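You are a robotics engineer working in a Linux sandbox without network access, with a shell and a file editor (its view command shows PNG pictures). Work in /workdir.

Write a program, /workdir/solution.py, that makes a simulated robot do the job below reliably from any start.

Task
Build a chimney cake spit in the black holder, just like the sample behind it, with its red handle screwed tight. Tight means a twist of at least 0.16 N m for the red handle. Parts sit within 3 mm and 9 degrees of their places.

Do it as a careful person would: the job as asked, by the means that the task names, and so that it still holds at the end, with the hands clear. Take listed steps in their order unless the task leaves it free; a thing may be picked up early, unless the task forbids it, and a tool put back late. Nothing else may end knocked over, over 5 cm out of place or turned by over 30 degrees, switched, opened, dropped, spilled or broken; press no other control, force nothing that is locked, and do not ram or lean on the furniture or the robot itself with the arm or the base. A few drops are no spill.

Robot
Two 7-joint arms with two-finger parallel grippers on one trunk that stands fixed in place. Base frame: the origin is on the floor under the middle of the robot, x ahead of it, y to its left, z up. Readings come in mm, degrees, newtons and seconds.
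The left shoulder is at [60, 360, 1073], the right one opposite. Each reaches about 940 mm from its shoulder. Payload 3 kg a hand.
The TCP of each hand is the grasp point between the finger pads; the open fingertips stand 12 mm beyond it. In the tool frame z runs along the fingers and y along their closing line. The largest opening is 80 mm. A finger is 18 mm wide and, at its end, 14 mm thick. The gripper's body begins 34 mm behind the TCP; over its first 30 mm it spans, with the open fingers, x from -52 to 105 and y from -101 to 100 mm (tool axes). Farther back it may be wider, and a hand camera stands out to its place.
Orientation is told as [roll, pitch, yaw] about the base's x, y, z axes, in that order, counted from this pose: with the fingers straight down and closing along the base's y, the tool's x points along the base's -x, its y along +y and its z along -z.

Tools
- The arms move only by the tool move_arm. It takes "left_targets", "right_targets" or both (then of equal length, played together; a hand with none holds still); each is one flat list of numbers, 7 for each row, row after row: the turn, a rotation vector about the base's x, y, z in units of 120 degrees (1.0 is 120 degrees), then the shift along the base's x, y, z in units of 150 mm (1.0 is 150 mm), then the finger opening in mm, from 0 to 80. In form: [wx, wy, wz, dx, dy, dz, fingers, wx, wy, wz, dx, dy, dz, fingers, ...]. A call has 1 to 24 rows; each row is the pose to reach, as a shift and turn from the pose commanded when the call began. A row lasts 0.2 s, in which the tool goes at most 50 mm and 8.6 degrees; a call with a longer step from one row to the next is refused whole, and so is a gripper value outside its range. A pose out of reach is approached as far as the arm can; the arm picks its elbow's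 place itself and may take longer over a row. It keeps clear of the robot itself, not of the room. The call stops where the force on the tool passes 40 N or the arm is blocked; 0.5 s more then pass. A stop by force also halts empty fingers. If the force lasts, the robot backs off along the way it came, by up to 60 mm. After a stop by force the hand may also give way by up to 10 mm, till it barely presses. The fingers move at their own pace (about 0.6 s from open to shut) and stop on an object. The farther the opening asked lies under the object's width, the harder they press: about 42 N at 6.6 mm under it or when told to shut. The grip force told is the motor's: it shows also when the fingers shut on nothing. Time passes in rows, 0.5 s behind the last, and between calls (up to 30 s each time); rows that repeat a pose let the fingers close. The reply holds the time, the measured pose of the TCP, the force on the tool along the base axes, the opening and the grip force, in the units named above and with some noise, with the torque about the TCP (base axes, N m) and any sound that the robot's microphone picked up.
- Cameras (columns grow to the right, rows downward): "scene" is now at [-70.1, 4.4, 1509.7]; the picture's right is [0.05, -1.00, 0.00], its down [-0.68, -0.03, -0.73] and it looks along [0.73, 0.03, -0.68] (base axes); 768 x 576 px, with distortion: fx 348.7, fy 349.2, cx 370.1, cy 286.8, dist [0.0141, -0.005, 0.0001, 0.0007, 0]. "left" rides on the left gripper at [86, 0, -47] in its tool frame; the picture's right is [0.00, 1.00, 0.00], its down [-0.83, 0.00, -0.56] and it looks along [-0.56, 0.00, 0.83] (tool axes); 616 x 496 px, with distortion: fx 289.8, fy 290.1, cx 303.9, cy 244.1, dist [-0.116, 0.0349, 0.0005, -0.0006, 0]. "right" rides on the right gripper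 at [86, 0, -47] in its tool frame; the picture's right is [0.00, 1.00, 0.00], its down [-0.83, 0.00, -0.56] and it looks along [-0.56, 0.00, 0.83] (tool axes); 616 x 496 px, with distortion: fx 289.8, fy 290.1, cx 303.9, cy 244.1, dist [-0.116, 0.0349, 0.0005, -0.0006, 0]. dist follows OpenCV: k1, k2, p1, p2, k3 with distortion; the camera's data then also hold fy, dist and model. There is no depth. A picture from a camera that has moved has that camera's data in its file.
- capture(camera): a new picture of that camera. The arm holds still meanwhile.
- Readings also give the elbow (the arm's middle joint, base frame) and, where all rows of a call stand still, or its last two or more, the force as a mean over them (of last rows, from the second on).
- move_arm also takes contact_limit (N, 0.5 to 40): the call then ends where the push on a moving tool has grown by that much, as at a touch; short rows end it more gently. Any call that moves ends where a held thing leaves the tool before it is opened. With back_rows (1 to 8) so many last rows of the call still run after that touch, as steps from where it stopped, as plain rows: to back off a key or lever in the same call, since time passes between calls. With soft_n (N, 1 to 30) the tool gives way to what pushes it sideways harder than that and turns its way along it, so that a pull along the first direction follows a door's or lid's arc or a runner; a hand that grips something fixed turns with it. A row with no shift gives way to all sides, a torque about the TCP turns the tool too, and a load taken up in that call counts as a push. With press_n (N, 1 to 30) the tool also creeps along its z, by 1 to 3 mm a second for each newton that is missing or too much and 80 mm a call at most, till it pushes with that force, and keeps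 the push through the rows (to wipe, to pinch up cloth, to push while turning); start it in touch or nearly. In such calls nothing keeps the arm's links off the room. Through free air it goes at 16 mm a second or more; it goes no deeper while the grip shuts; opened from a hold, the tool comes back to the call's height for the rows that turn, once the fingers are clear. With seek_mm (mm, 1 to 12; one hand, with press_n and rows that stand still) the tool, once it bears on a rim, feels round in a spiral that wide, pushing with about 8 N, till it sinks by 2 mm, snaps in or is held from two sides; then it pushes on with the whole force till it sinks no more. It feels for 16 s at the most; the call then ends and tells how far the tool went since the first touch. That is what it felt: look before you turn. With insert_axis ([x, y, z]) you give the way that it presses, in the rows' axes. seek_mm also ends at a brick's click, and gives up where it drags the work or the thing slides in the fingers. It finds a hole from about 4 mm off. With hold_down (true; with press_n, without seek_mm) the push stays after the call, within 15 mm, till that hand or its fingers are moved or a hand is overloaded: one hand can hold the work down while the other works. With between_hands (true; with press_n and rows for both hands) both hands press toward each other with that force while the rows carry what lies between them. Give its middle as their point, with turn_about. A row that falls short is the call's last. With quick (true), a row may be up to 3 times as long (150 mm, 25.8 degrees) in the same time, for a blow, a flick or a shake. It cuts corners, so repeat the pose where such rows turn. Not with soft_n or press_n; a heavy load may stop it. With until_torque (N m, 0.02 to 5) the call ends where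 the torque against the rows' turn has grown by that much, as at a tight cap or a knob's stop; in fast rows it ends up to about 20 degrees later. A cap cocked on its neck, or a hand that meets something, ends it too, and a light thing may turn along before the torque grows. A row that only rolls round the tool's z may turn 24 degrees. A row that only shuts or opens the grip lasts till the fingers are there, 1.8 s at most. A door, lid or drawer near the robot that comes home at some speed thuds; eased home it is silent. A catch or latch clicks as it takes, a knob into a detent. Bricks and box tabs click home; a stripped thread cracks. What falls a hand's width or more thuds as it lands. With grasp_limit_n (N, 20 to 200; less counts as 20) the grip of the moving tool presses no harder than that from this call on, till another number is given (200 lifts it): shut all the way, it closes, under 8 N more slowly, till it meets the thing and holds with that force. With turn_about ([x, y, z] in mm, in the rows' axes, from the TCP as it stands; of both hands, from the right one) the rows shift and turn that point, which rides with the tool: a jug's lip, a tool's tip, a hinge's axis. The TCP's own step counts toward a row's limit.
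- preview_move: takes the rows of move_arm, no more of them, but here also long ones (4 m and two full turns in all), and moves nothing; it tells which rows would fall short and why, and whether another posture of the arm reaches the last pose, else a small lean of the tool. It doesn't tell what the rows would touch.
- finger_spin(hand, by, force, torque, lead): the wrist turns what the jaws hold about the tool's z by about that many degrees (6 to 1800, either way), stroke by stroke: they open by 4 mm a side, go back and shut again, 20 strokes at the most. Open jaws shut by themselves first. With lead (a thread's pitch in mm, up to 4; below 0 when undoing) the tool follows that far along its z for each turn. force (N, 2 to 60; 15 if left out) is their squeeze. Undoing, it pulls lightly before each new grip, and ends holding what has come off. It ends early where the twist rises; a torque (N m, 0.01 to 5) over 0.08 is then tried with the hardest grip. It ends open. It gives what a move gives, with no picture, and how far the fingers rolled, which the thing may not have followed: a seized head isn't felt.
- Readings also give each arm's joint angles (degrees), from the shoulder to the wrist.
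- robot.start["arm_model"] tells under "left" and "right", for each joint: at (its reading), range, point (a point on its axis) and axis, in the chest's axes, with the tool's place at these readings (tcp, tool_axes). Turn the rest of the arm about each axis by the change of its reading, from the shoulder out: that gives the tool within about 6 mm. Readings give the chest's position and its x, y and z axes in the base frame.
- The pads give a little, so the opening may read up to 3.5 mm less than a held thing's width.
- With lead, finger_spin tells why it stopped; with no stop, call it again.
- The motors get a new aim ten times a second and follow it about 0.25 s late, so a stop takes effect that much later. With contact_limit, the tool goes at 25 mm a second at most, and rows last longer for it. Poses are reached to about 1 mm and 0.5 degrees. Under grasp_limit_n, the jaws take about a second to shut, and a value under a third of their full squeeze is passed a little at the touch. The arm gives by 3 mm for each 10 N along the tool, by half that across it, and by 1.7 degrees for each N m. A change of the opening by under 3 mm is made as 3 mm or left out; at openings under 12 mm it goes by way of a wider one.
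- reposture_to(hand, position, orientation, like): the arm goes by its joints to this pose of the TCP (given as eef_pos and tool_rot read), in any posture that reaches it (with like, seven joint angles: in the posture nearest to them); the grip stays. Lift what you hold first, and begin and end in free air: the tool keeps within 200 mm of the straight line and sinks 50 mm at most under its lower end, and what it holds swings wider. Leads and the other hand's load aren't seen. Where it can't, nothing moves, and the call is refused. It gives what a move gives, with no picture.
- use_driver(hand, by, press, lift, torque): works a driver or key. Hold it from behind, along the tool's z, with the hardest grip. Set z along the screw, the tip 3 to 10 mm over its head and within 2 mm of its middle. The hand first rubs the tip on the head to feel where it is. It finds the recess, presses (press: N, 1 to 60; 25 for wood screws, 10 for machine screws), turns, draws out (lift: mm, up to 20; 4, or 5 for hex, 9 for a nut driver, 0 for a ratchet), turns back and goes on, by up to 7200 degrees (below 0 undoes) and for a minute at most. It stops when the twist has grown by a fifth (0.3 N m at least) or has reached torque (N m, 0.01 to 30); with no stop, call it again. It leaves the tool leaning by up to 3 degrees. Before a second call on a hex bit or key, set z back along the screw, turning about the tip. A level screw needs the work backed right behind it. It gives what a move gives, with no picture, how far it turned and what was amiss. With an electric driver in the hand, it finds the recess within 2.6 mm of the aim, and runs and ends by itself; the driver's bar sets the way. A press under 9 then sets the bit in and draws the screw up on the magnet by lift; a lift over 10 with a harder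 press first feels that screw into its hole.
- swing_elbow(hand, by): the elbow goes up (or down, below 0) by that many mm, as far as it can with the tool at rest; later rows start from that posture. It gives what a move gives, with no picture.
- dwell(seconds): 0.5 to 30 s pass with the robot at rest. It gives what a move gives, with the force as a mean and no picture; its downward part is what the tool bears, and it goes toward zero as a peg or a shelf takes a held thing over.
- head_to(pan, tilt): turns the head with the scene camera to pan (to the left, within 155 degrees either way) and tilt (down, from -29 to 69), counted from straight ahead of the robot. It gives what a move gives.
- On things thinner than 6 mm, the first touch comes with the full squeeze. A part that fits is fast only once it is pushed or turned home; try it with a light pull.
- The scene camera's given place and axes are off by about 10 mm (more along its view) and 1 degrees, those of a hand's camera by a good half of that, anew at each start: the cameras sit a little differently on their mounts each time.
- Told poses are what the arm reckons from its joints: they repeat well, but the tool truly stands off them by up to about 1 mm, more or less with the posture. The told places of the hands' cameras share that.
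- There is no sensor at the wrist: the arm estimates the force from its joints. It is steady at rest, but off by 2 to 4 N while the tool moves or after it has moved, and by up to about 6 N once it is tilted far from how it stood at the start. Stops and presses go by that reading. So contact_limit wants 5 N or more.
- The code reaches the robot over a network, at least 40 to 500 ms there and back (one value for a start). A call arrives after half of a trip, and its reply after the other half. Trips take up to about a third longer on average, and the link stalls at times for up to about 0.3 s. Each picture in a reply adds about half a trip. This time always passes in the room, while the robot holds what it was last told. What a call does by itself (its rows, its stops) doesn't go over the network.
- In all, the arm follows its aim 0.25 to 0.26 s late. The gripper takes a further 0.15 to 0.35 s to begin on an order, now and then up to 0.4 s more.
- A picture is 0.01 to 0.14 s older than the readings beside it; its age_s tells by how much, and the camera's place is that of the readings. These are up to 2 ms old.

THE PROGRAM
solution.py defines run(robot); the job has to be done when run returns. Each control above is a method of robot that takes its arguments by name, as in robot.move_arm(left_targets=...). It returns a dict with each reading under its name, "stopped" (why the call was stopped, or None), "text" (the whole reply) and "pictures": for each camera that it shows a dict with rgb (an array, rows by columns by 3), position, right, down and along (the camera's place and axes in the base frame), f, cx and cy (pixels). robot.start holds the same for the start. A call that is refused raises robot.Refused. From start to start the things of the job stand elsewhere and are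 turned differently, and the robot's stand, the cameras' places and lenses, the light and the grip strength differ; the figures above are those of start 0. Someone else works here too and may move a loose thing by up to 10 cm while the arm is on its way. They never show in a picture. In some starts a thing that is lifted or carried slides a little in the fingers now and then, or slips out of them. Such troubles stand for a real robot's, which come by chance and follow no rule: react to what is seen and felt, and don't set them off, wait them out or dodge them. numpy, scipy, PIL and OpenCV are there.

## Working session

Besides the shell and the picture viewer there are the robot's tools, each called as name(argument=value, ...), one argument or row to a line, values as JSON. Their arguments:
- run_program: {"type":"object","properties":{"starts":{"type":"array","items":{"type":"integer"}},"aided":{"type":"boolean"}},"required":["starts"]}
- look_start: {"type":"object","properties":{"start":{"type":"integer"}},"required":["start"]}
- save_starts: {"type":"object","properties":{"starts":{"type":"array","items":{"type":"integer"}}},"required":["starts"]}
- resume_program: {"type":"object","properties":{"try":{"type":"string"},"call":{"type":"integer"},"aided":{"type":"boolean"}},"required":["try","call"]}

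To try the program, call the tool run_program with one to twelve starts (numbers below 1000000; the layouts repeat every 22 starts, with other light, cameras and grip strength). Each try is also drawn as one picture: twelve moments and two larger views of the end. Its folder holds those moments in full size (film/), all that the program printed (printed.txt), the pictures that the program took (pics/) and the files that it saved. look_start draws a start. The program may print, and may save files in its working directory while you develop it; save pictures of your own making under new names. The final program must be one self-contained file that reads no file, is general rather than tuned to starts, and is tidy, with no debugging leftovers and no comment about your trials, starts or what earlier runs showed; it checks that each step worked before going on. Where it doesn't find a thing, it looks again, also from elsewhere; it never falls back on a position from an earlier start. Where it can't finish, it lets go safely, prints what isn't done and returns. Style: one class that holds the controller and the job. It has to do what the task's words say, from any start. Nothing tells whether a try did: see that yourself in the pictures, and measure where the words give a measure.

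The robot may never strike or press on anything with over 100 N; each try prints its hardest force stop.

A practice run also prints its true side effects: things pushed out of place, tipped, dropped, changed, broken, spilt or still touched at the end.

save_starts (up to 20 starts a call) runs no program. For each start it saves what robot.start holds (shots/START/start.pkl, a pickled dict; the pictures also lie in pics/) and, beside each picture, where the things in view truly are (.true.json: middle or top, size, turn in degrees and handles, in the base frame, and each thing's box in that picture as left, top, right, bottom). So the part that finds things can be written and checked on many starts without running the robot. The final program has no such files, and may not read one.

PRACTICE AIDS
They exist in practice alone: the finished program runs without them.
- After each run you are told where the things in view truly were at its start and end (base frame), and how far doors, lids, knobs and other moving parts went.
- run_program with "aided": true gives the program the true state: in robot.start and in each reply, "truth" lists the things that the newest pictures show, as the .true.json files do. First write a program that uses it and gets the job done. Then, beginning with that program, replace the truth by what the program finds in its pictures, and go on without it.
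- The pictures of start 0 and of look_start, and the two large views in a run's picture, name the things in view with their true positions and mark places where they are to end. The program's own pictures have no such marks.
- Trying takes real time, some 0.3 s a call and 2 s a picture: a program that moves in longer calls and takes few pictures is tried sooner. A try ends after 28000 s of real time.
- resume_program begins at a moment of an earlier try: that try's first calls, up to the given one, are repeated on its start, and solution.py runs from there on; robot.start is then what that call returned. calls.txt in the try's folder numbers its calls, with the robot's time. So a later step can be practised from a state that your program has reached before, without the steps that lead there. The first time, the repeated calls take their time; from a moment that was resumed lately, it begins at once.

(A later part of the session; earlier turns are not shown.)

```bash
cd /workdir && cat mk.sh && wc -l src/*.py && cat src/c_job.py
```

```text
#!/bin/sh
cd /workdir; cat src/a_geo.py src/b_vis.py src/c_job.py > solution.py
[ "$1" = final ] || cat dev/hook.py >> solution.py
python3 -c "import solution"
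  258 src/a_geo.py
  273 src/b_vis.py
  819 src/c_job.py
 1350 total

# ------------------------------------------------------------------------------------------ robot

SIDES = {"left": 1, "right": -1}
TABLE_GUESS = 740  # a usual table height; the true one is measured at the holder
REACH = 712  # from the shoulder to the wrist
SURVEYS = ((610, 160, 0), (660, 330, -25), (560, 60, 30), (690, 120, 0))  # x, y outward and yaw of the hand
MEETING = (600, 0, 250)  # where one hand passes a part to the other: x, y and height over the table
GUIDE_LEAN = 57  # leaning this far, the hand passes down beside the spindle

# How each part is held for the spit: its width between the pads, the heights of the TCP over its
# underside and the leans (the best first), and the height at which it is taken when it lies on its side.
GRIPS = {
    SPINDLE.name: Record(width=10, heights=(110, 130), leans=(56,), lying=105),
    COG.name: Record(width=25, heights=(25.5,), leans=(20, 10, 30)),
    DISC.name: Record(width=25, heights=(18.3,), leans=(20, 10, 28)),
    ROLLER.name: Record(width=50, heights=(44, 54), leans=(30, 20, 40, 48), lying=40),
    HANDLE.name: Record(width=30, heights=(49,), leans=(25, 15, 35, 45), lying=42),
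}


def opening_for(width):
    return min(width + 19.0, 80.0)


def hand_boxes(opening):
    """The hand as boxes in the tool frame: their middles and half sizes."""
    inner = opening / 2
    boxes = [((-19, 19), (-101, 101), (-50, -34)), ((-32, 32), (-101, 101), (-110, -50)),
             ((-52, 100), (-30, 30), (-85, -48)), ((100, 111), (-30, 30), (-85, -64)),
             ((-46, 46), (-46, 46), (-160, -110)), ((-60, 60), (-60, 60), (-260, -160))]
    for side in (-1, 1):
        boxes += [((-9, 9), (side * inner, side * (inner + 14)), (-10, 12)),
                  ((-12, 12), (side * inner, side * (inner + 35)), (-34, -10))]
    boxes = np.array(boxes, float)
    return boxes.mean(2), np.ptp(boxes, axis=2) / 2


def between_pads(in_tool):
    """A part's pose in the tool frame, with its axis brought midway between the fingers."""
    axis = in_tool[:3, 2]
    result = pose(turn=np.degrees(np.cross(axis, unit(axis * (1, 0, 1))))) @ in_tool
    result[1, 3] = 0
    return result


def shoulder(hand):
    return np.array([60.0, 360.0 * SIDES[hand], 1073.0])


def outward(hand, place):
    """The direction from the shoulder to a pose."""
    return bearing(place[:3, 3] - shoulder(hand))


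def spare_reach(hand, tool):
    x, y, z = within(tool, shoulder(hand))
    return REACH - np.hypot(np.hypot(x, y) - 88, z + 207)


class SpitBuilder:
    """The controller and the job. A step that goes wrong raises RuntimeError and is tried again."""

    def __init__(self, robot):
        self.robot = robot
        self.reading = robot.start
        self.aim = {hand: self.tool(hand) for hand in SIDES}
        self.opening = {hand: 80.0 for hand in SIDES}
        self.mount = {hand: np.zeros(6) for hand in SIDES}
        self.table_tint = {}
        self.table = TABLE_GUESS
        self.holder = {}  # as each hand measures it
        self.things = []  # what is known to stand on the table
        self.built = []  # what is in its place on the holder: (shape, height along the spindle)
        self.unchecked = []  # the same for what may be on the holder
        self.upset = False  # whether parts may have fallen over
        self.tight = False
        self.hand = None  # the hand at work; the other one is parked
        self.held = None

    # --- moving

    def tool(self, hand=None):
        hand = hand or self.hand
        turn = Rotation.from_euler("xyz", self.reading[hand + "_tool_rot"], degrees=True).as_rotvec(degrees=True)
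        return pose(self.reading[hand + "_eef_pos"], turn) @ pose(turn=(0, 180, 0))

    def gap(self):
        return self.reading[self.hand + "_finger_gap"]

    def way(self, poses, step, turn_step):
        """The poses, a step apart, that lead from the first of these through the others."""
        return [place for ends in zip(poses, poses[1:]) for place in steps(*ends, step, turn_step, -65 * SIDES[self.hand])]

    def play(self, way, **options):
        """Sends the poses as rows. Returns why the robot stopped, or None."""
        hand = self.hand
        for first in range(0, len(way), 21):
            rows = []
            for place in way[first:first + 21]:
                shift, turn = difference(self.aim[hand], place)
                rows += [*turn / 120, *shift / 150, self.opening[hand]]
            self.reading = self.robot.move_arm(**{hand + "_targets": [float(value) for value in rows]}, **options)
            self.aim[hand] = place
            if self.reading["stopped"]:
                self.aim[hand] = self.tool()
                return self.reading["stopped"]
        return None

    def move(self, *goals, step=40, turn_step=8, settle=0, **options):
        """Goes through free air by these poses."""
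        way = self.way([self.aim[self.hand], *goals], step, turn_step)
        stopped = self.play(way + way[-1:] * settle, **options)
        if stopped:
            raise RuntimeError(stopped)
        if np.linalg.norm(difference(self.tool(), way[-1])[0]) > 8:
            self.aim[self.hand] = self.tool()
            raise RuntimeError("the arm fell short")

    def move_exactly(self, goal):
        for _ in range(3):
            self.move(goal, settle=3)
            if np.linalg.norm(difference(self.tool(), goal)[0][:2]) < 0.45:
                break
            self.aim[self.hand] = self.tool()

    def feel(self, goal, step=5, limit=8):
        """Goes straight toward a pose until something is touched. Returns the way that was left."""
        start = self.aim[self.hand]
        stopped = self.play(self.way([start, goal], step, 2), contact_limit=limit)
        if not stopped:
            return 0.0
        if "changed" not in stopped:
            raise RuntimeError(stopped)
        direction = unit(difference(start, goal)[0])
        left = difference(self.tool(), goal)[0] @ direction
        self.aim[self.hand] = shifted(goal, -left * direction)
        return left

    def set_fingers(self, opening, force=200):
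        self.opening[self.hand] = opening
        self.play([self.aim[self.hand]], grasp_limit_n=force)

    def use(self, hand):
        """Parks the other hand, and goes on with this one."""
        if self.hand not in (None, hand):
            self.park()
        self.hand = hand

    def park(self):
        self.travel(tool_pose((440, 470 * SIDES[self.hand], self.table + 330), 0, 0))

    def raise_elbow(self):
        """Brings the arm back into its upright posture, with the tool where it is."""
        joints = self.reading[self.hand + "_joint angles"]
        if abs(joints[2]) > 15:
            inward = -SIDES[self.hand] * outward(self.hand, self.tool())
            self.reading = self.robot.reposture_to(
                hand=self.hand, position=list(self.reading[self.hand + "_eef_pos"]),
                orientation=list(self.reading[self.hand + "_tool_rot"]), like=[inward, 0, 0, 125, 0, 60, inward])
            self.aim[self.hand] = self.tool()

    # --- keeping clear

    def on_spit(self, height, hand=None):
        """The pose at this height along the spindle, as it stands in the holder."""
        return self.holder[hand or self.hand] @ pose((HOLDER.height - STUB + height) * UP)

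    def obstacles(self, without=None, spit=True):
        """Points on all that the hand must not hit."""
        clouds = [carried(thing.place, thing.form.cloud) for thing in self.things if thing is not without]
        if spit:
            clouds += [carried(self.on_spit(seat), form.cloud) for form, seat in self.built + self.unchecked]
        return np.vstack([np.zeros((1, 3))] + clouds)

    def clearance(self, tool, opening, cloud, held=None):
        """The least distance of the hand, and of what it holds, from the points."""
        middles, halves = hand_boxes(opening)
        local = within(tool, cloud)
        local = local[(abs(local - (25, 0, -124)) < (135, 150, 185)).all(1)]
        beyond = abs(local[:, None] - middles) - halves
        least = (np.linalg.norm(np.maximum(beyond, 0), axis=2) + np.minimum(beyond.max(2), 0)).min(initial=50)
        if held:
            x, y, z = within(tool @ held.in_tool, cloud).T
            radial = np.hypot(x, y) - held.form.cloud[:, 0].max()
            least = min(least, np.maximum(radial, np.maximum(-z, z - held.form.height)).min(),
                        carried(tool @ held.in_tool, held.form.cloud)[:, 2].min() - self.table)
        return least

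    def headroom(self, tool):
        """How far the hand's body and camera stand over the table."""
        middles, halves = (boxes[:6] for boxes in hand_boxes(0))
        return (carried(tool, middles)[:, 2] - halves @ abs(tool[2, :3])).min() - self.table

    def travel(self, goal, settle=0):
        """Goes to a pose by the shortest of some simple routes that keeps clear of everything."""
        hand, start, cloud = self.hand, self.aim[self.hand], self.obstacles()
        opening = self.gap() if self.held else max(self.opening[hand], self.gap())

        def margin(tool):
            return min(self.clearance(tool, opening, cloud, self.held), self.headroom(tool), 30 + 5 * spare_reach(hand, tool))

        def length(route):
            return np.linalg.norm(np.diff([place[:3, 3] for place in [start] + route], axis=0), axis=1).sum()

        routes = [[goal]]
        for level, back in itertools.product((0, 150, 220, 290, 360), (0, 70, 150)):
            first, second = (shifted(end, max(self.table + level - end[2, 3], 0) * UP - back * heading(outward(hand, end)))
                             for end in (start, goal))
            routes += [[first, goal], [second, goal], [first, second, goal]]
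        best, best_lack = None, np.inf
        for route in sorted(routes, key=length):
            way = self.way([start] + route, 20, 8)
            ramp = 3 * np.arange(len(way))
            wanted = np.minimum(28, np.minimum(margin(start) + ramp, margin(goal) + ramp[::-1]) - 1)
            lack = 0
            for place, least in zip(way, wanted):
                lack = max(lack, least - margin(place))
                if lack >= best_lack:
                    break
            if lack < best_lack:
                best, best_lack = route, lack
            if lack <= 0:
                break
        if best_lack > 20:
            raise RuntimeError("there is no clear way")
        self.move(*best, step=25 if self.held else 45, settle=settle)

    # --- looking

    def look(self):
        hand = self.hand
        view = make_view(self.robot.capture(camera=hand)["pictures"][hand], self.mount[hand],
                         None if self.held else self.gap())
        if hand not in self.table_tint:
            pixels = project(view, self.table_spots(10))[None]
            self.table_tint[hand] = np.median(tints(sample(view.image, pixels)[sample(view.free, pixels) > 0.99]), 0)
        view.table_tint = self.table_tint[hand]
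        return view

    def table_spots(self, spacing):
        return lattice(np.arange(520, 1100, spacing), np.arange(-480, 480, spacing), [self.table])

    def viewpoint(self, target, away, yaw, lean):
        """The tool's pose from which the camera looks straight at a point; farther off where that isn't clear."""
        tool, cloud = tool_pose(target, yaw, lean), self.obstacles()
        for extra in range(0, 200, 20):
            place = tool @ pose(-carried(CAMERA_IN_TOOL, (0, 0, away + extra)))
            if self.clearance(place, 80, cloud) > 30 and spare_reach(self.hand, place) > 0:
                break
        return place

    def known(self, form):
        return [thing for thing in self.things if thing.form is form]

    def forget(self, thing):
        self.things = [other for other in self.things if other is not thing]

    def loose_count(self, form):
        return max(sum(part is form for part in STACK), 1) - sum(part is form for part, _ in self.built)

    def resting_spots(self, view):
        """The points of the table, and of the block's top, that the camera sees steeply enough."""
        eye, spots = camera_pose(view)[:3, 3], self.table_spots(3)
        spots = spots[np.linalg.norm(spots - eye, axis=1) < 2.2 * (eye[2] - self.table)]
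        tops = [spots[(abs(within(block.place, spots)) < 40).all(1)] + BLOCK.height * UP
                for block in self.known(BLOCK) if self.upset]
        return np.vstack([spots] + tops)

    def spindle_poses(self, view):
        stands = [fit([view], SPINDLE, block.place @ pose((BLOCK.height - STUB) * UP), (1, 1, 0, 0, 0, 0), reaches=(3, 2))
                  for block in self.known(BLOCK) if block.view is view]
        stands = [place for place in stands if likeness(view, SPINDLE, place) > 0.25]
        if not self.upset:
            return stands
        place = stray_spindle(view, self.resting_spots(view), stands)
        return stands if place is None else [place]

    def sightings(self, view, form):
        """The loose things of this shape that the picture shows."""
        spots, outline, count = self.resting_spots(view), SMOOTH_COG if form is COG else form, self.loose_count(form)
        if count == 0:
            return []
        if form is SPINDLE:
            places = self.spindle_poses(view)
        else:
            places = search(view, outline, upright_poses(form), spots)
            if form.name in GRIPS and self.upset:
                places += search(view, outline, fallen_poses(form), spots)
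        things = []
        for place in sorted(places, key=partial(evidence, view, outline), reverse=True):
            if not things or (len(things) < count and covered(view, view.unclaimed, carried(place, form.core)) > 0.6):
                things.append(Record(form=form, view=view, place=place))
                if form is SAMPLE or form.name in GRIPS:
                    claim(view, form, place)
        return things

    @staticmethod
    def is_gone(view, thing):
        """Whether the picture shows that a loose part has left its place."""
        form, place = thing.form, thing.place
        return (form.name in GRIPS and in_sight(view, form, place) > 0.95 and likeness(view, form, place) < 0.15
                and (form.colour == "steel" or colour_share(view, form, place) < 0.3))

    def take_stock(self, view):
        """Brings the list of things on the table up to date with what this picture shows."""
        fixed = ([HOLDER] if self.holder else []) + ([SAMPLE] if self.built and self.known(SAMPLE) else [])
        for form, seat in self.built + self.unchecked:
            claim(view, form, self.on_spit(seat))
        for form in (HOLDER, SAMPLE, BLOCK, SPINDLE, HANDLE, ROLLER, COG, DISC):
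            if not any(form is other for other in fixed):
< truncated lines 321-522 >
...le), turn * UP) @ lying)
            axis = carried(aside.place, np.outer(np.linspace(0, form.height, 8), UP))
            if axis[:, 0].min() > 565 and np.linalg.norm(axis[:, None] - cloud, axis=2).min() > 45:
                cost = (self.pick_cost(plan.hand, aside, plan.grip, plan.width, cloud)
                        + self.pick_cost(plan.hand, aside, self.grips(aside)[0][0], GRIPS[form.name].width, cloud))
                if cost < best_cost:
                    best, best_cost = aside.place, cost
        return best

    # --- handling

    def is_holding(self):
        return self.held is not None and abs(self.gap() - self.held.width) < 5

    def grasp(self, thing, plan):
        """Goes the last way to a thing and shuts the fingers. Returns whether they hold it; if not, they back off."""
        near = self.aim[self.hand]
        if self.feel(thing.place @ plan.grip) < 2:
            self.set_fingers(0)
            in_tool = np.linalg.inv(self.tool()) @ thing.place
            self.held = Record(form=thing.form, in_tool=between_pads(in_tool) if plan.aside is None else in_tool,
                               width=plan.width, home=thing.place, engaged=False,
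                               target=self.on_spit(0) @ pose(turn=plan.turn * UP))
        if not self.is_holding():
            self.held = None
            self.set_fingers(opening_for(plan.width))
            self.move(near, step=25)
        return self.held is not None

    def take(self, plan):
        """Takes the planned thing up. Returns False if it has been moved meanwhile."""
        self.use(plan.hand)
        self.opening[self.hand] = opening = opening_for(plan.width)
        self.travel(self.approach(plan.thing, plan.thing.place @ plan.grip)[0], settle=3)
        thing = self.close_look(plan.thing)
        if thing is None or self.clearance(thing.place @ plan.grip, opening, self.obstacles(thing)) < 2:
            return False
        hover, near = self.approach(thing, thing.place @ plan.grip)
        self.move(near, step=25, settle=1)
        if not self.grasp(thing, plan):
            self.move(hover, step=25, settle=2)
            self.close_look(thing)
            return False
        self.forget(thing)
        self.move(shifted(self.aim[self.hand], 55 * UP), step=10)
        return True

    def hand_over(self):
        """Passes a part that was taken up on its head to the other hand, which takes it by its hub."""
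        giver, given, form, side = self.hand, self.held, self.held.form, SIDES[self.hand]
        taker, spec = next(hand for hand in SIDES if hand != giver), GRIPS[form.name]
        yaw = bearing(-given.in_tool[0, :3]) + 90 * side  # the two pairs of fingers cross
        place = pose(MEETING + self.table * UP, (90 * side, 0, 0)) @ pose(turn=(45 * side - yaw) * UP)
        spit = self.on_spit(0, taker)
        plan = Record(grip=tool_pose(spec.heights[0] * UP, yaw, spec.leans[0]), width=spec.width, aside=None,
                      turn=90 * round((outward(taker, spit) - yaw_of(spit) - yaw) / 90))
        self.travel(place @ np.linalg.inv(given.in_tool))
        self.hand, self.held, self.opening[taker] = taker, None, opening_for(spec.width)
        try:
            self.travel(place @ pose(70 * UP) @ plan.grip, settle=3)
            shifts = lattice(*[np.arange(-15, 16, 1.5)] * 3)
            place = best_fit(self.look(), form, [place], shifts, (2, 2, 2, 2, 2, 2))
            self.move(place @ pose(25 * UP) @ plan.grip, step=15, settle=1)
            self.grasp(Record(form=form, place=place), plan)
        finally:
            taken = self.held
            if taken:
                taken.home = turned_over(form, given.home)
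                self.hand, self.held = giver, None
                self.set_fingers(80)
            self.move(self.aim[self.hand] @ pose(-80 * UP), step=20)
            self.use(taker if taken else giver)
            self.held = taken or given
        if not taken:
            raise RuntimeError(f"the other hand did not get the {form.name}")

    def pick(self, form, seat):
        """Gets such a part from the table into the hand, held as the spit needs it."""
        for _ in range(5):
            plan = self.look_around(lambda: self.plan(self.known(form), seat) or self.plan_rescue(self.known(form)), form)
            if not self.take(plan):
                continue
            if stance(plan.thing.place) < 0:
                self.hand_over()
            if plan.aside is None:
                return
            self.set_down(plan.aside)
        raise RuntimeError(f"the {form.name} could not be taken up")

    def release(self):
        """Lets go and backs off."""
        self.set_fingers(opening_for(self.held.width))
        self.held = None
        tool = self.aim[self.hand]
        back = 50 * np.clip(lean_of(tool) / 20, 0, 1) * heading(yaw_of(tool))
        self.move(tool_pose(tool[:3, 3] + 45 * UP - back, yaw_of(tool), min(lean_of(tool), 38)), step=15)

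    def set_down(self, place):
        """Puts the held part down at that pose."""
        tool = place @ np.linalg.inv(self.held.in_tool)
        self.travel(shifted(tool, 50 * UP), settle=2)
        self.feel(tool, step=3)
        self.things.append(Record(form=self.held.form, view=None, place=place))
        self.set_fingers(opening_for(self.held.width))
        self.held = None
        self.move(shifted(tool, 55 * UP), step=15)

    def holding_at(self, height, offset=(0, 0, 0)):
        """The tool's pose that puts the held part at this height over its target."""
        return shifted(self.held.target @ pose(height * UP), offset) @ np.linalg.inv(self.held.in_tool)

    def engage(self, rim, pitch):
        """Brings the held part over its counterpart and feels for the way in, on a grid of that pitch.

        rim is the part's height when the two just touch. Returns the offset at which it went in.
        """
        self.travel(self.holding_at(rim + 35), settle=3)
        ahead, unsure = heading(yaw_of(self.aim[self.hand])), True
        grid = sorted(lattice(range(-4, 5), range(-3, 4)), key=lambda cell: np.hypot(cell[0], 1.4 * cell[1]))
        for count, cell in enumerate(grid[:33], 1):
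            offset = pitch * (cell[0] * ahead + cell[1] * np.cross(UP, ahead))
            if unsure:
                self.sense_grip()
                self.move(self.holding_at(rim + 20, offset), step=15)
                if self.feel(self.holding_at(rim + 3, offset), step=3, limit=7) > 1:
                    self.move(self.holding_at(rim + 35, offset), step=15, settle=3)
                    continue
            self.move_exactly(self.holding_at(rim + 3, offset))
            left = self.feel(self.holding_at(rim - 6, offset), step=1, limit=6)
            if left < 2:
                self.held.engaged = True
                return offset
            unsure = count % 7 == 0 or left > 8
            self.move(self.holding_at(rim + (30 if unsure else 3), offset), step=15, settle=3 * unsure)
        raise RuntimeError(f"the {self.held.form.name} did not go on")

    def pass_taper(self, seat, offset):
        """Lowers the engaged part onto the square, turning it to and fro where its hole catches."""
        held, target = self.held, self.held.target
        height = max(SPINDLE.height - 22 - np.linalg.inv(held.in_tool)[2, 3], seat)
        for twist in (0, 10, -10, 20, -20, 30, -30, 40, -40):
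            held.target = target @ pose(turn=twist * UP)
            goal = self.holding_at(height, offset)
            if twist:
                self.move(shifted(self.aim[self.hand], 5 * UP))
                self.move(shifted(goal, (self.aim[self.hand][2, 3] - goal[2, 3]) * UP), turn_step=4)
            if height + self.feel(goal, step=3) < TAPER - 4:
                return
        raise RuntimeError(f"the {held.form.name} does not pass the taper")

    def guide_down(self, seat):
        """Leads the threaded part down to its seat, or as far as there is room for the hand."""
        form, tool = self.held.form, self.aim[self.hand]
        part = tool @ self.held.in_tool
        way = part[2, 3] - self.on_spit(seat)[2, 3]
        if way < 3:
            return
        # The spindle keeps the part level while the lightly shut pads swivel on it.
        top = max(tool[2, 3] - part[2, 3] - form.height, -5)
        pivot = pose(within(tool, tool[:3, 3] - (top + 13) / 2 * UP))
        self.move(tool @ pivot @ pose(turn=(0, lean_of(tool) - GUIDE_LEAN, 0)) @ np.linalg.inv(pivot),
                  turn_step=3, grasp_limit_n=20)
        low, cloud = self.aim[self.hand], self.obstacles(spit=False)
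        for _ in range(int(way)):
            lower = shifted(low, -UP)
            if self.headroom(lower) < 3 or self.clearance(lower, opening_for(self.held.width), cloud) < 6:
                break
            low = lower
        for limit in (8, 14, 20):
            if self.feel(low, limit=limit) < 12:
                break

    def put_on(self, seat):
        """Takes the held part to its place and lets go of it."""
        if self.held.form is SPINDLE:
            self.feel(self.holding_at(seat - 1, self.engage(STUB, 0.9)), step=3)
        elif self.held.form is HANDLE:
            self.feel(self.holding_at(seat + 4, self.engage(SPINDLE.height, 3.0)), step=1, limit=6)
        else:
            self.pass_taper(seat, self.engage(SPINDLE.height, 2.0))
            self.guide_down(seat)
        self.release()

    def let_go_safely(self):
        """Frees the hand without dropping anything."""
        if not self.is_holding():
            self.held = None
            self.set_fingers(max(self.opening[self.hand], 55))
            self.robot.dwell(seconds=3)  # what has fallen comes to rest
        elif self.held.engaged:
            self.release()
        else:
            self.move(shifted(self.aim[self.hand], 15 * UP), step=10)
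            if self.held.form is SPINDLE and stance(self.held.home) > 0:
                self.held.target = self.held.home
                self.put_on(0)
            else:
                self.set_down(self.held.home)

    def roll(self, angle, turn_step=20, sink=0.0, **options):
        """Turns the hand about its fingers' direction. Returns why it stopped, or None."""
        start, count = self.aim[self.hand], int(abs(angle) / turn_step) + 1
        way = [start @ pose(share * sink * UP, share * angle * UP) for share in np.arange(1, count + 1) / count]
        return self.play(way, **options)

    def stroke(self, over, begin, angle, force, **options):
        """Grips the handle with the hand rolled to begin, and turns it. Returns whether the twist stopped that."""
        self.set_fingers(opening_for(GRIPS[HANDLE.name].width))
        self.roll(wrapped(yaw_of(self.aim[self.hand]) - yaw_of(over)) + begin)
        self.move(over @ pose(turn=begin * UP), settle=1)
        self.set_fingers(0, force)
        if abs(self.gap() - GRIPS[HANDLE.name].width) > 5:
            raise RuntimeError("the handle is not between the fingers")
        stopped = self.roll(angle, **options)
        if stopped and "torque" not in stopped:
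            raise RuntimeError(stopped)
        return bool(stopped)

    # --- the job

    def persist(self, step, failure, attempts=3):
        """Calls step(attempt) until it tells that it is done, and frees the hand after each setback."""
        troubled = False
        for attempt in range(attempts):
            try:
                if troubled:
                    self.let_go_safely()
                troubled = False
                if step(attempt):
                    return
            except (RuntimeError, self.robot.Refused) as setback:
                print(f"Setback: {setback}")
                troubled, self.upset = True, bool(self.holder)
        raise RuntimeError(failure)

    def find_holder(self, attempt):
        for hand in SIDES:
            self.survey(hand, SURVEYS[attempt])
        return self.look_around(lambda: self.known(HOLDER), HOLDER)

    def install(self, form, seat, attempt):
        """Returns True if the part is seen in its place; else makes an attempt to get it there."""
        if attempt:
            self.survey(self.hand)
        if self.unchecked:
            seated = self.lift_over(form, seat) is not None
            self.unchecked = []
            if seated:
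                self.built.append((form, seat))
                self.things = [thing for thing in self.things if self.loose_count(thing.form)]
                return True
            self.upset = True
        self.pick(form, seat)
        try:
            self.put_on(seat)
        finally:
            self.unchecked = [(form, seat)]
        return False

    def screw(self, attempt):
        """Turns the handle home from above, stroke by stroke. Returns whether it is tight and down on the stack."""
        seat = SEATS[-1]
        point, yaw = self.on_spit(seat + 53)[:3, 3], outward(self.hand, self.on_spit(0))
        over, leaning = tool_pose(point, yaw, 1.5), tool_pose(point, yaw, 25)
        self.opening[self.hand] = opening = opening_for(GRIPS[HANDLE.name].width)
        self.travel(leaning @ pose(-65 * UP))
        self.move(leaning, over, step=20)
        tight = False
        try:
            for count in range(14):
                low = shifted(over, -min(0.5 * count + 2 * attempt, 4) * UP)
                tight = (self.stroke(low, -90, 170, 25, sink=0.5, until_torque=0.25)
                         and self.stroke(low, -20, 40, 36, turn_step=2, until_torque=0.4))
                if tight:
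                    self.roll(-6, turn_step=2)  # takes the spindle back to the middle of its play in the holder
                    break
        finally:
            self.set_fingers(opening)
            self.move(over, leaning, leaning @ pose(-65 * UP), step=20)
        lift = self.lift_over(HANDLE, seat)
        return tight and lift is not None and lift < 2.5

    def build(self):
        self.use("right")
        self.persist(self.find_holder, "the black holder was not found")
        for hand in ("right", "left"):
            self.use(hand)
            self.persist(self.calibrate, "the black holder could not be measured")
        for form, seat in [(SPINDLE, 0), *zip(STACK, SEATS)]:
            self.persist(partial(self.install, form, seat), f"the {form.name} could not be put in its place", 9)
        self.persist(self.screw, "the red handle could not be screwed home")
        self.tight = True
        self.park()

    def run(self):
        try:
            self.build()
        except (RuntimeError, self.robot.Refused) as failure:
            missing = [form.name for form in (SPINDLE, *STACK)][len(self.built):] + ["tightening"] * (not self.tight)
            print(f"Stopped: {failure}. Not done: {', '.join(missing) or 'parking the hand'}.")
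            with suppress(RuntimeError, self.robot.Refused):
                self.let_go_safely()
                self.park()


def run(robot):
    SpitBuilder(robot).run()
```

```bash
cd /workdir && cat src/a_geo.py && cat dev/hook.py && cat dev/ed.py
```

```text
"""Builds the chimney cake spit in the black holder and screws its red handle tight.

Lengths are in mm, angles in degrees and forces in N. A pose is a 4 x 4 matrix, in the base frame
unless said otherwise. A thing's own frame lies in the middle of its underside, with z up its axis.
Things are found by matching the edges of their shapes to the hand cameras' pictures.
"""
import itertools
from contextlib import suppress
from functools import partial
from types import SimpleNamespace as Record

import cv2
import numpy as np
from scipy.optimize import least_squares
from scipy.spatial.transform import Rotation

UP = np.array([0.0, 0.0, 1.0])


# ------------------------------------------------------------------------------------------ poses

def pose(position=(0, 0, 0), turn=(0, 0, 0)):
    """The pose with this position and rotation vector."""
    matrix = np.eye(4)
    matrix[:3, :3] = cv2.Rodrigues(np.radians(np.asarray(turn, float)))[0]
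    matrix[:3, 3] = position
    return matrix


def tool_pose(position, yaw, lean):
    """The tool with its fingers leaning from straight down toward the direction yaw."""
    return pose(position, yaw * UP) @ pose(turn=(0, 180 - lean, 0))


def yaw_of(tool):
    return wrapped(bearing(tool[:, 1]) - 90)


def lean_of(tool):
    return np.degrees(np.arctan2(-tool[2, 0], -tool[2, 2]))


def shifted(matrix, shift):
    result = matrix.copy()
    result[:3, 3] += shift
    return result


def carried(matrix, points):
    """Points given in the frame of a pose, in the frame around it."""
    return np.asarray(points) @ matrix[:3, :3].T + matrix[:3, 3]


def within(matrix, points):
    """Points given in the frame around a pose, in its own."""
    return (np.asarray(points) - matrix[:3, 3]) @ matrix[:3, :3]


def unit(vectors):
    return vectors / (np.linalg.norm(vectors, axis=-1, keepdims=True) + 1e-12)


def heading(yaw):
    return np.array([np.cos(np.radians(yaw)), np.sin(np.radians(yaw)), 0.0])


def bearing(vector):
    return np.degrees(np.arctan2(vector[1], vector[0]))


def wrapped(angle, period=360):
    return (angle + period / 2) % period - period / 2


def difference(start, end):
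    """The shift and the rotation vector that lead from one pose to another."""
    turn = Rotation.from_matrix(end[:3, :3] @ start[:3, :3].T).as_rotvec(degrees=True)
    return end[:3, 3] - start[:3, 3], turn


def steps(start, end, step, turn_step, middle_yaw):
    """Evenly spaced tool poses on the straight way from start (left out) to end.

    The yaw keeps within half a turn of middle_yaw, so that the wrist goes round the way it can.
    """
    first, last = (wrapped(yaw_of(tool) - middle_yaw) for tool in (start, end))
    shift = end[:3, 3] - start[:3, 3]
    tilt = difference(start, pose(turn=(first - last) * UP) @ end)[1]
    turn = np.linalg.norm(tilt + (last - first) * UP)
    count = int(np.ceil(max(np.linalg.norm(shift) / step, turn / turn_step, 1)))
    return [pose(start[:3, 3] + share * shift, share * (last - first) * UP) @ pose(turn=share * tilt)
            @ shifted(start, -start[:3, 3]) for share in np.arange(1, count + 1) / count]


def batches(rows, size):
    return np.array_split(np.asarray(rows), len(rows) // size + 1)


def lattice(*axes):
    return np.stack(np.meshgrid(*axes, indexing="ij"), -1).reshape(-1, len(axes)).astype(float)


# ----------------------------------------------------------------------------------------- shapes

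def polygon(radii, angles):
    return np.reshape(radii, (-1, 1)) * np.c_[np.cos(np.radians(angles)), np.sin(np.radians(angles))]


ROUND = polygon(1.0, np.arange(0, 360, 6))
SQUARE = polygon(2 ** 0.5, np.arange(45, 360, 90))
TEETH = polygon(np.tile([23.7, 28, 28, 23.7], 20), lattice(range(0, 360, 18), (-7, -1.8, 1.8, 7)).sum(1))


def solid(outline, profile, place=(0, 0, 0)):
    """An outline swept along z; profile lists its (scale, height) from the bottom up.

    Each edge of the mesh is kept as its two ends and the normals of its two faces.
    """
    scale, height = np.array([(0, profile[0][1]), *profile, (0, profile[-1][1])], float).T
    rings = np.dstack([np.outer(scale, outline[:, 0]), np.outer(scale, outline[:, 1]),
                       np.outer(height, np.ones(len(outline)))]) + place
    ahead = np.roll(rings, -1, 1)
    normals = unit(np.cross(ahead[1:] - rings[:-1], rings[1:] - ahead[:-1]))
    rims = np.stack([rings[1:-1], ahead[1:-1], normals[:-1], normals[1:]], 2)
    ribs = np.stack([rings[:-1], rings[1:], np.roll(normals, 1, 1), normals], 2)[1:-1]
    border = np.linspace(outline, np.roll(outline, -1, 0), 20, endpoint=False).reshape(-1, 2)
    radii = np.interp(np.arange(360), bearing(border.T), np.hypot(*border.T), period=360)
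    return Record(edges=np.vstack([rims.reshape(-1, 4, 3), ribs.reshape(-1, 4, 3)]), radii=radii,
                  scale=scale[1:-1], height=height[1:-1], place=np.array(place, float),
                  outline=outline, profile=profile, hollow=False)


def bore(half_width, height):
    """The two mouths of a square hole that goes right through."""
    hole = solid(SQUARE, [(half_width, 0), (half_width, height)])
    hole.edges, hole.hollow = hole.edges[:8], True
    hole.edges[:4, 2:], hole.edges[4:, 2:] = (UP, -UP), (-UP, UP)
    return hole


def shape(name, colour, core, symmetry, solids, least=0.5, blur=0.5):
    """A thing made of solids.

    core: radius, bottom and top of a cylinder in it that shows its colour from all sides.
    symmetry: the turn about its axis after which it looks the same (0 for any turn).
    least: the likeness from which a picture, blurred by so many pixels, is taken to show it.
    """
    radius, bottom, top = core
    edges = np.vstack([part.edges for part in solids])
    cloud = np.linspace(edges[:, 0], edges[:, 1], 30).reshape(-1, 3)
    return Record(name=name, colour=colour, symmetry=symmetry, solids=solids, least=least, blur=blur, edges=edges,
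                  core=np.c_[polygon(radius, np.arange(0, 360, 30)), np.tile(np.linspace(bottom, top, 3), 4)],
                  cloud=cloud[np.unique(cloud // (7, 7, 5), axis=0, return_index=True)[1]], height=cloud[:, 2].max())


def raised(form, height):
    return [solid(part.outline, part.profile, part.place + height * UP) for part in form.solids if not part.hollow]


COG = shape("brass cog", "brass", (20, 6, 10), 90,
            [solid(TEETH, [(1, 0), (1, 10)]), solid(ROUND, [(12.5, 10), (12.5, 18)]), bore(5.4, 18)])
SMOOTH_COG = shape(COG.name, "brass", (20, 6, 10), 90,  # as it looks from afar
                   [solid(ROUND, [(26.3, 0), (26.3, 10)]), *COG.solids[1:]], least=0.4, blur=2.5)
ROLLER = shape("wooden roller", "wood", (18, 6, 58), 90,
               [solid(ROUND, [(23.8, 0), (25, 1.2), (25, 60.8), (23.8, 62)]), bore(5.4, 62)], least=0.55)
DISC = shape("guard disc", "steel", (22, 1, 3), 90,
             [solid(ROUND, [(29, 0), (29, 3), (12.5, 3), (12.5, 14)]), bore(5.4, 14)])
HANDLE = shape("red handle", "red", (8, 26, 68), 0,
               [solid(ROUND, [(12, 0), (12, 16), (11.3, 16), (13.4, 22), (14.8, 35), (15, 50), (14.8, 65),
                              (12.7, 73), (9.5, 75)])])
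SPINDLE = shape("square spindle", "steel", (1, 45, 170), 90,
                [solid(SQUARE, [(5, 0), (5, 194), (3.1, 199)]), solid(ROUND, [(13, 25), (13, 30)]),
                 solid(ROUND, [(3.8, 199), (3.8, 215)])])
STRAY_SPINDLE = shape(SPINDLE.name, "steel", (1, 45, 170), 90,  # collar and thread count more: they tell it from a line
                      SPINDLE.solids + 2 * SPINDLE.solids[1:], least=0.25, blur=1.0)
BLOCK = shape("spindle block", "wood", (33, 10, 29), 90, [solid(SQUARE, [(40, 0), (40, 30)])])
HOLDER = shape("black holder", "black", (17, 5, 32), 180,
               [solid(SQUARE, [(22, 4), (22, 34)]), bore(5.7, 34),
                solid(SQUARE * (30, 40), [(1, 0), (1, 4)]), solid(SQUARE * (12, 62.2), [(1, 0), (1, 3.2)]),
                *(solid(ROUND, [(4.6, 3.2), (4.6, 6.1)], (0, y, 0)) for y in (-52.3, 52.3))])

STUB = 25  # the spindle's end below its collar
COLLAR_TOP = 30
TAPER = 194  # where its square begins to narrow
STACK = [COG, ROLLER, DISC, ROLLER, DISC, HANDLE]
SEATS = COLLAR_TOP + np.cumsum([0] + [form.height for form in STACK[:-1]]) + (0, 0, 0, 0, 0, 1)  # along the spindle

SAMPLE = shape("sample spit", "wood", (18, 75, 120), 0,
               [part for form, seat in zip(STACK[1:], SEATS[1:]) for part in raised(form, seat + 17)], least=0.4)
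SAMPLE.cloud = np.vstack([SAMPLE.cloud] + [np.c_[radius * ROUND, np.full(len(ROUND), height)]
                                           for radius, height in ((30, 55), (50, 50), (70, 50), (86, 30), (86, 10))])


def middle(form, place):
    return carried(place, form.height / 2 * UP)


def distance(form, place, other):
    return np.linalg.norm(middle(form, place) - middle(form, other))


def stance(place):
    """1 for a thing that stands upright, 0 on its side, -1 on its head."""
    return round(place[2, 2])


def turned_over(form, place):
    return place @ pose(form.height * UP, (180, 0, 0))


def has_bore(form):
    return form.solids[-1].hollow


def bore_of(form):
    return Record(solids=[], edges=form.solids[-1].edges, blur=0.5)


def upright_poses(form):
    """The poses in which the shape stands at the origin."""
    return [pose(turn=yaw * UP) for yaw in range(0, 1 if form.solids[0].outline is ROUND else form.symmetry, 6)]


def fallen_poses(form):
    """The other poses in which a part can lie on the table, with its middle over the origin."""
    tilt, height, yaws = {COG.name: (180, 9, [0]), DISC.name: (180, 7, [0]),
                          ROLLER.name: (90, 25, range(90, 270, 6)), HANDLE.name: (90, 15, range(0, 360, 6)),
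                          SPINDLE.name: (92.8, 9.2, range(0, 180, 2))}[form.name]
    return [pose(height * UP, yaw * UP) @ pose(turn=(0, tilt, 0)) @ pose(-form.height / 2 * UP) for yaw in yaws]


def inside(form, points):
    """Which points lie within the shape, clear of its surface."""
    result = np.zeros(len(points), bool)
    for part in (part for part in form.solids if not part.hollow):
        x, y, z = (points - part.place).T
        near = np.flatnonzero((z > part.height[0] + 0.2) & (z < part.height[-1] - 0.2))
        limit = part.radii[np.rint(bearing((x[near], y[near]))).astype(int) % 360]
        result[near] |= np.hypot(x[near], y[near]) < limit * np.interp(z[near], part.height, part.scale) - 0.3
    return result


def contour(form, eye, count):
    """Points on the edges that an eye sees, with the edges' directions; all in the shape's frame."""
    start, end, first, second = form.edges.transpose(1, 0, 2)
    sight = unit(eye - start)
    faces_first, faces_second = (first * sight).sum(1) > 0, (second * sight).sum(1) > 0
    bend = (first * second).sum(1)
    drawn = np.where(bend < -0.99, faces_second, (faces_first != faces_second) | (faces_first & (bend < 0.75)))
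    start, run = start[drawn], (end - start)[drawn]
    lengths = np.linalg.norm(run, axis=1)
    spots = (np.arange(count) + 0.5) / count * lengths.sum()
    index = np.searchsorted(lengths.cumsum(), spots)
    points = start[index] + run[index] * ((lengths.cumsum()[index] - spots) / lengths[index])[:, None]
    rays = points[:, None] + unit(eye - points)[:, None] * np.geomspace(0.8, 70, 14)[:, None]
    seen = ~inside(form, rays.reshape(-1, 3)).reshape(count, -1).any(1)
    return points[seen], unit(run[index][seen])



# ---- dev hook
import pickle, traceback
np.set_printoptions(precision=1, suppress=True, linewidth=200)
class Dev(SpitBuilder):
    shots=[]; log=[]; tag=[]; truth=[]
    def say(s,*a):
        s.log.append('%6.1f '%s.reading.get('clock',0)+' '*len(s.tag)+' '.join(str(x) for x in a))
    def look(s):
        cap=s.robot.capture; got={}
        class R:
            def __getattr__(_,k): return getattr(rob,k)
            def capture(_,**k): got.update(cap(**k)); return got
        rob=s.robot; s.robot=R()
        try: v=SpitBuilder.look(s)
        finally: s.robot=rob
        p=dict(got['pictures'][s.hand]); p['rgb']=cv2.imencode('.png',p['rgb'])[1]
        s.truth=got.get('truth') or []
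        s.shots.append(dict(tag=list(s.tag),hand=s.hand,pic=p,truth=s.truth,tool=s.tool(),gap=s.gap(),mount=s.mount[s.hand],tint=v.table_tint,table=s.table,
            held=s.held and (s.held.form.name,s.held.in_tool.copy()),holder=s.holder,built=[(f.name,z) for f,z in s.built]))
        s.say('pic',len(s.shots)-1,np.round(s.reading[s.hand+'_joint angles']).astype(int))
        return v
    def err(s,form,place):
        c=carried(place,(0,0,form.height/2))
        T=[t for t in s.truth if t['name']==form.name]
        if not T: return '%s at %s'%(form.name[:4],place[:3,3])
        t=min(T,key=lambda t:np.linalg.norm(c-t['centre']))
        return '%s at %s err %s yaw %.0f tilt %.0f/%s'%(form.name[:4],place[:3,3],c-t['centre'],wrapped(bearing(place[:,0])-t['yaw'],90) if form.symmetry else 0,np.degrees(np.arccos(min(1,place[2,2]))),t['tilt'])
def short(a):
    if isinstance(a,Record): return getattr(a,'name',None) or (a.form.name if hasattr(a,'form') else 'rec')
    if isinstance(a,np.ndarray) and a.shape==(4,4): return '%s y%.0f l%.0f'%(a[:3,3],wrapped(bearing(a[:,1])-90),np.degrees(np.arccos(np.clip(-a[2,2],-1,1))))
    if isinstance(a,(tuple,list)): return ' '.join(map(short,a))
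    if isinstance(a,float): return '%.2f'%a
    return str(a)[:150]
def wrap(name):
    f=getattr(SpitBuilder,name)
    def g(s,*a,**k):
        before=s.held and s.held.in_tool.copy()
        if name not in QUIET: s.say(name,s.hand,*map(short,a))
        s.tag.append(name+':'+','.join(map(short,a[:2])) if name not in QUIET else name)
        try: r=f(s,*a,**k)
        except RuntimeError as e:
            if not hasattr(e,'seen'): e.seen=1; s.say('!! ERROR',str(e).split('; the comm')[0].split('hand): ')[-1][:120],'in',s.tag[0].split(',')[0],'>'.join(t.split(':')[0] for t in s.tag[1:]))
            raise
        finally: s.tag.pop()
        if name=='play':
            x=[l for l in s.reading['text'].split('\n') if not l.startswith(('left','right','chest','head','clock','stop'))]
            if x: s.say('!!',*x)
            if not r and np.linalg.norm(difference(s.tool(),s.aim[s.hand])[0])>6: s.say('!! off',*difference(s.aim[s.hand],s.tool()),s.reading[s.hand+'_joint angles'],s.reading[s.hand+'_elbow'],s.reading[s.hand+'_ft_force'])
            if r: s.say('stop',r[:120],short(s.tool()),s.reading[s.hand+'_ft_force'],s.reading[s.hand+'_moment'])
        elif name=='sense_grip':
            d=s.held.in_tool@np.linalg.inv(before)
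            s.say('!! slid' if np.linalg.norm(d[:3,3])>2 or abs(d[0,2])>.05 else '  ->',short(DEBUG[-1]),'slide',*difference(np.eye(4),d),s.err(s.held.form,s.tool()@s.held.in_tool),'NOM',s.err(s.held.form,s.tool()@before).split('err')[-1])
        elif name=='close_look': s.say('  ->' if r else '  -> moved',r and s.err(r.form,r.place))
        elif name=='take_stock': s.say('  stock',*['%s%s'%(t.form.name.split()[-1][:4]+'_ ^'[stance(t.place)].strip(),middle(t.form,t.place)[:2].round().astype(int)) for t in s.things])
        elif name=='calibrate': s.say('  ->',s.holder[s.hand][:3,3],s.mount[s.hand])
        elif name.startswith('plan'): s.say(*(('  ->' if stance(r.thing.place)>0 else '!! fallen '+name,r.hand,'cost %.1f'%r.cost,short(r.thing.place@r.grip),'turn',r.turn) if r else ['no plan']))
        elif name=='lift_over': s.say('  -> seat' if r is not None else ' not on spit',a[0].name,short(r),short(DEBUG[-1]))
        elif name=='take': s.say('  -> took' if r else '!! take failed',a[0].thing.form.name,'' if r else s.err(a[0].thing.form,a[0].thing.place).split('err')[-1])
        elif name=='engage': s.say('!! pecked' if np.linalg.norm(r)>1 else '  -> in',s.held.form.name,r)
        elif r is not None or name=='height_on_spit': s.say('  ->',name,short(r))
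        return r
    setattr(Dev,name,g)
QUIET=('play','take_stock')
for n in 'play travel feel take_stock survey calibrate sense_grip lift_over plan plan_rescue close_look take pick engage pass_taper guide_down release put_on install screw set_down let_go_safely hand_over take_off_taper grasp stroke'.split():
    if hasattr(SpitBuilder,n): wrap(n)
DROP=''; UPTO=9; CATCH=''
_engage=Dev.engage
def engage(s,rim,pitch):
    k=len(s.built)
    if str(k) in DROP and k not in s.__dict__.setdefault('dropped',[]):
        s.dropped.append(k); rng=np.random.default_rng(int(abs(s.held.home[:2,3].sum())*1000))
        ways=[]; s.play=lambda w,**o: ways.append(w)
        a=s.aim[s.hand]
        try: SpitBuilder.travel(s,s.holding_at(rim+35))
        except RuntimeError: pass
        del s.play; s.aim[s.hand]=a
        w=ways[0]; n=int(len(w)*rng.uniform(*FRAC))+1; s.play(w[:n]); s.set_fingers(opening_for(s.held.width)); r=s.robot.dwell(seconds=4)
        T=s.robot.capture(camera='scene').get('truth',[])
        s.say('!! FORCED',s.held.form.name,s.tool()[:3,3].round(),[([int(c) for c in t['centre']],t['tilt']) for t in T if t['name']==s.held.form.name or t['tilt']>3])
        e=RuntimeError('forced'); e.seen=1; raise e
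    r=_engage(s,rim,pitch)
    if str(k) in CATCH:
        s.held.target=s.held.target@pose(turn=(30 if wrapped(yaw_of(s.tool())-outward(s.hand,s.tool()))<0 else -30)*UP)
        s.move(s.holding_at(rim-6,r)); s.feel(s.holding_at(rim-12,r)); s.set_fingers(opening_for(s.held.width)); s.robot.dwell(seconds=2)
        s.say('!! CAUGHT',[t['centre'][2] for t in s.robot.capture(camera='scene').get('truth',[]) if t['name']==s.held.form.name])
        e=RuntimeError('forced'); e.seen=1; raise e
    return r
Dev.engage=engage
FRAC=(0,1)
class Enough(BaseException): pass
_pick=Dev.pick
def pick(s,*a):
    if len(s.built)>=UPTO: raise Enough
    if sum('within reach' in l for l in s.log)>=1: s.say('!! GAVE UP',[(t['name'][:5],t['centre'],t['tilt']) for t in s.truth if t['tilt']]); raise Enough
    return _pick(s,*a)
Dev.pick=pick
_rel=Dev.release
def release(s):
    h=(s.tool()@s.held.in_tool)[2,3]-s.on_spit([0,*SEATS][len(s.built)])[2,3]
    if h>12: s.say('!! let go high',s.held.form.name,round(h))
    return _rel(s)
Dev.release=release
def run(robot):
    global print
    print=lambda *a:None
    d=Dev(robot)
    try: d.build()
    except RuntimeError:
        try:
            robot.dwell(seconds=5); d.held=None; d.survey(d.hand); d.say('!! GAVE UP',[(t['name'][:5],t['centre'],t['tilt']) for t in d.truth if t['tilt']])
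        except Exception: pass
    except Enough: pass
    except Exception: d.say('!! CRASH',traceback.format_exc()[-700:])
    open('log.txt','w').write('\n'.join(d.log)+'\n'); pickle.dump(d.shots,open('shots.pkl','wb'))
    del print
    L=[' '.join(l.replace('!!','').split())[:170] if 'CRASH' not in l else l for l in d.log if '!!' in l]
    print('\n'.join(L if len(L)<11 else L[:8]+['...']+L[-2:]))
    print('clock',d.reading['clock'],'feels',sum(' feel ' in l and '->' not in l for l in d.log))
class F:
    def __init__(s,f): s.f='/workdir/'+f; s.s=open(s.f).read()
    def __enter__(s): return s
    def __exit__(s,t,*a):
        if t is None: open(s.f,'w').write(s.s)
    def __call__(s,a,b):
        assert s.s.count(a)==1,(a,s.s.count(a)); s.s=s.s.replace(a,b)
    def span(s,a,z,b):
        assert s.s.count(a)==1,(a,s.s.count(a)); i=s.s.index(a); j=s.s.index(z,i+1) if z else len(s.s); s.s=s.s[:i]+b+s.s[j:]
```

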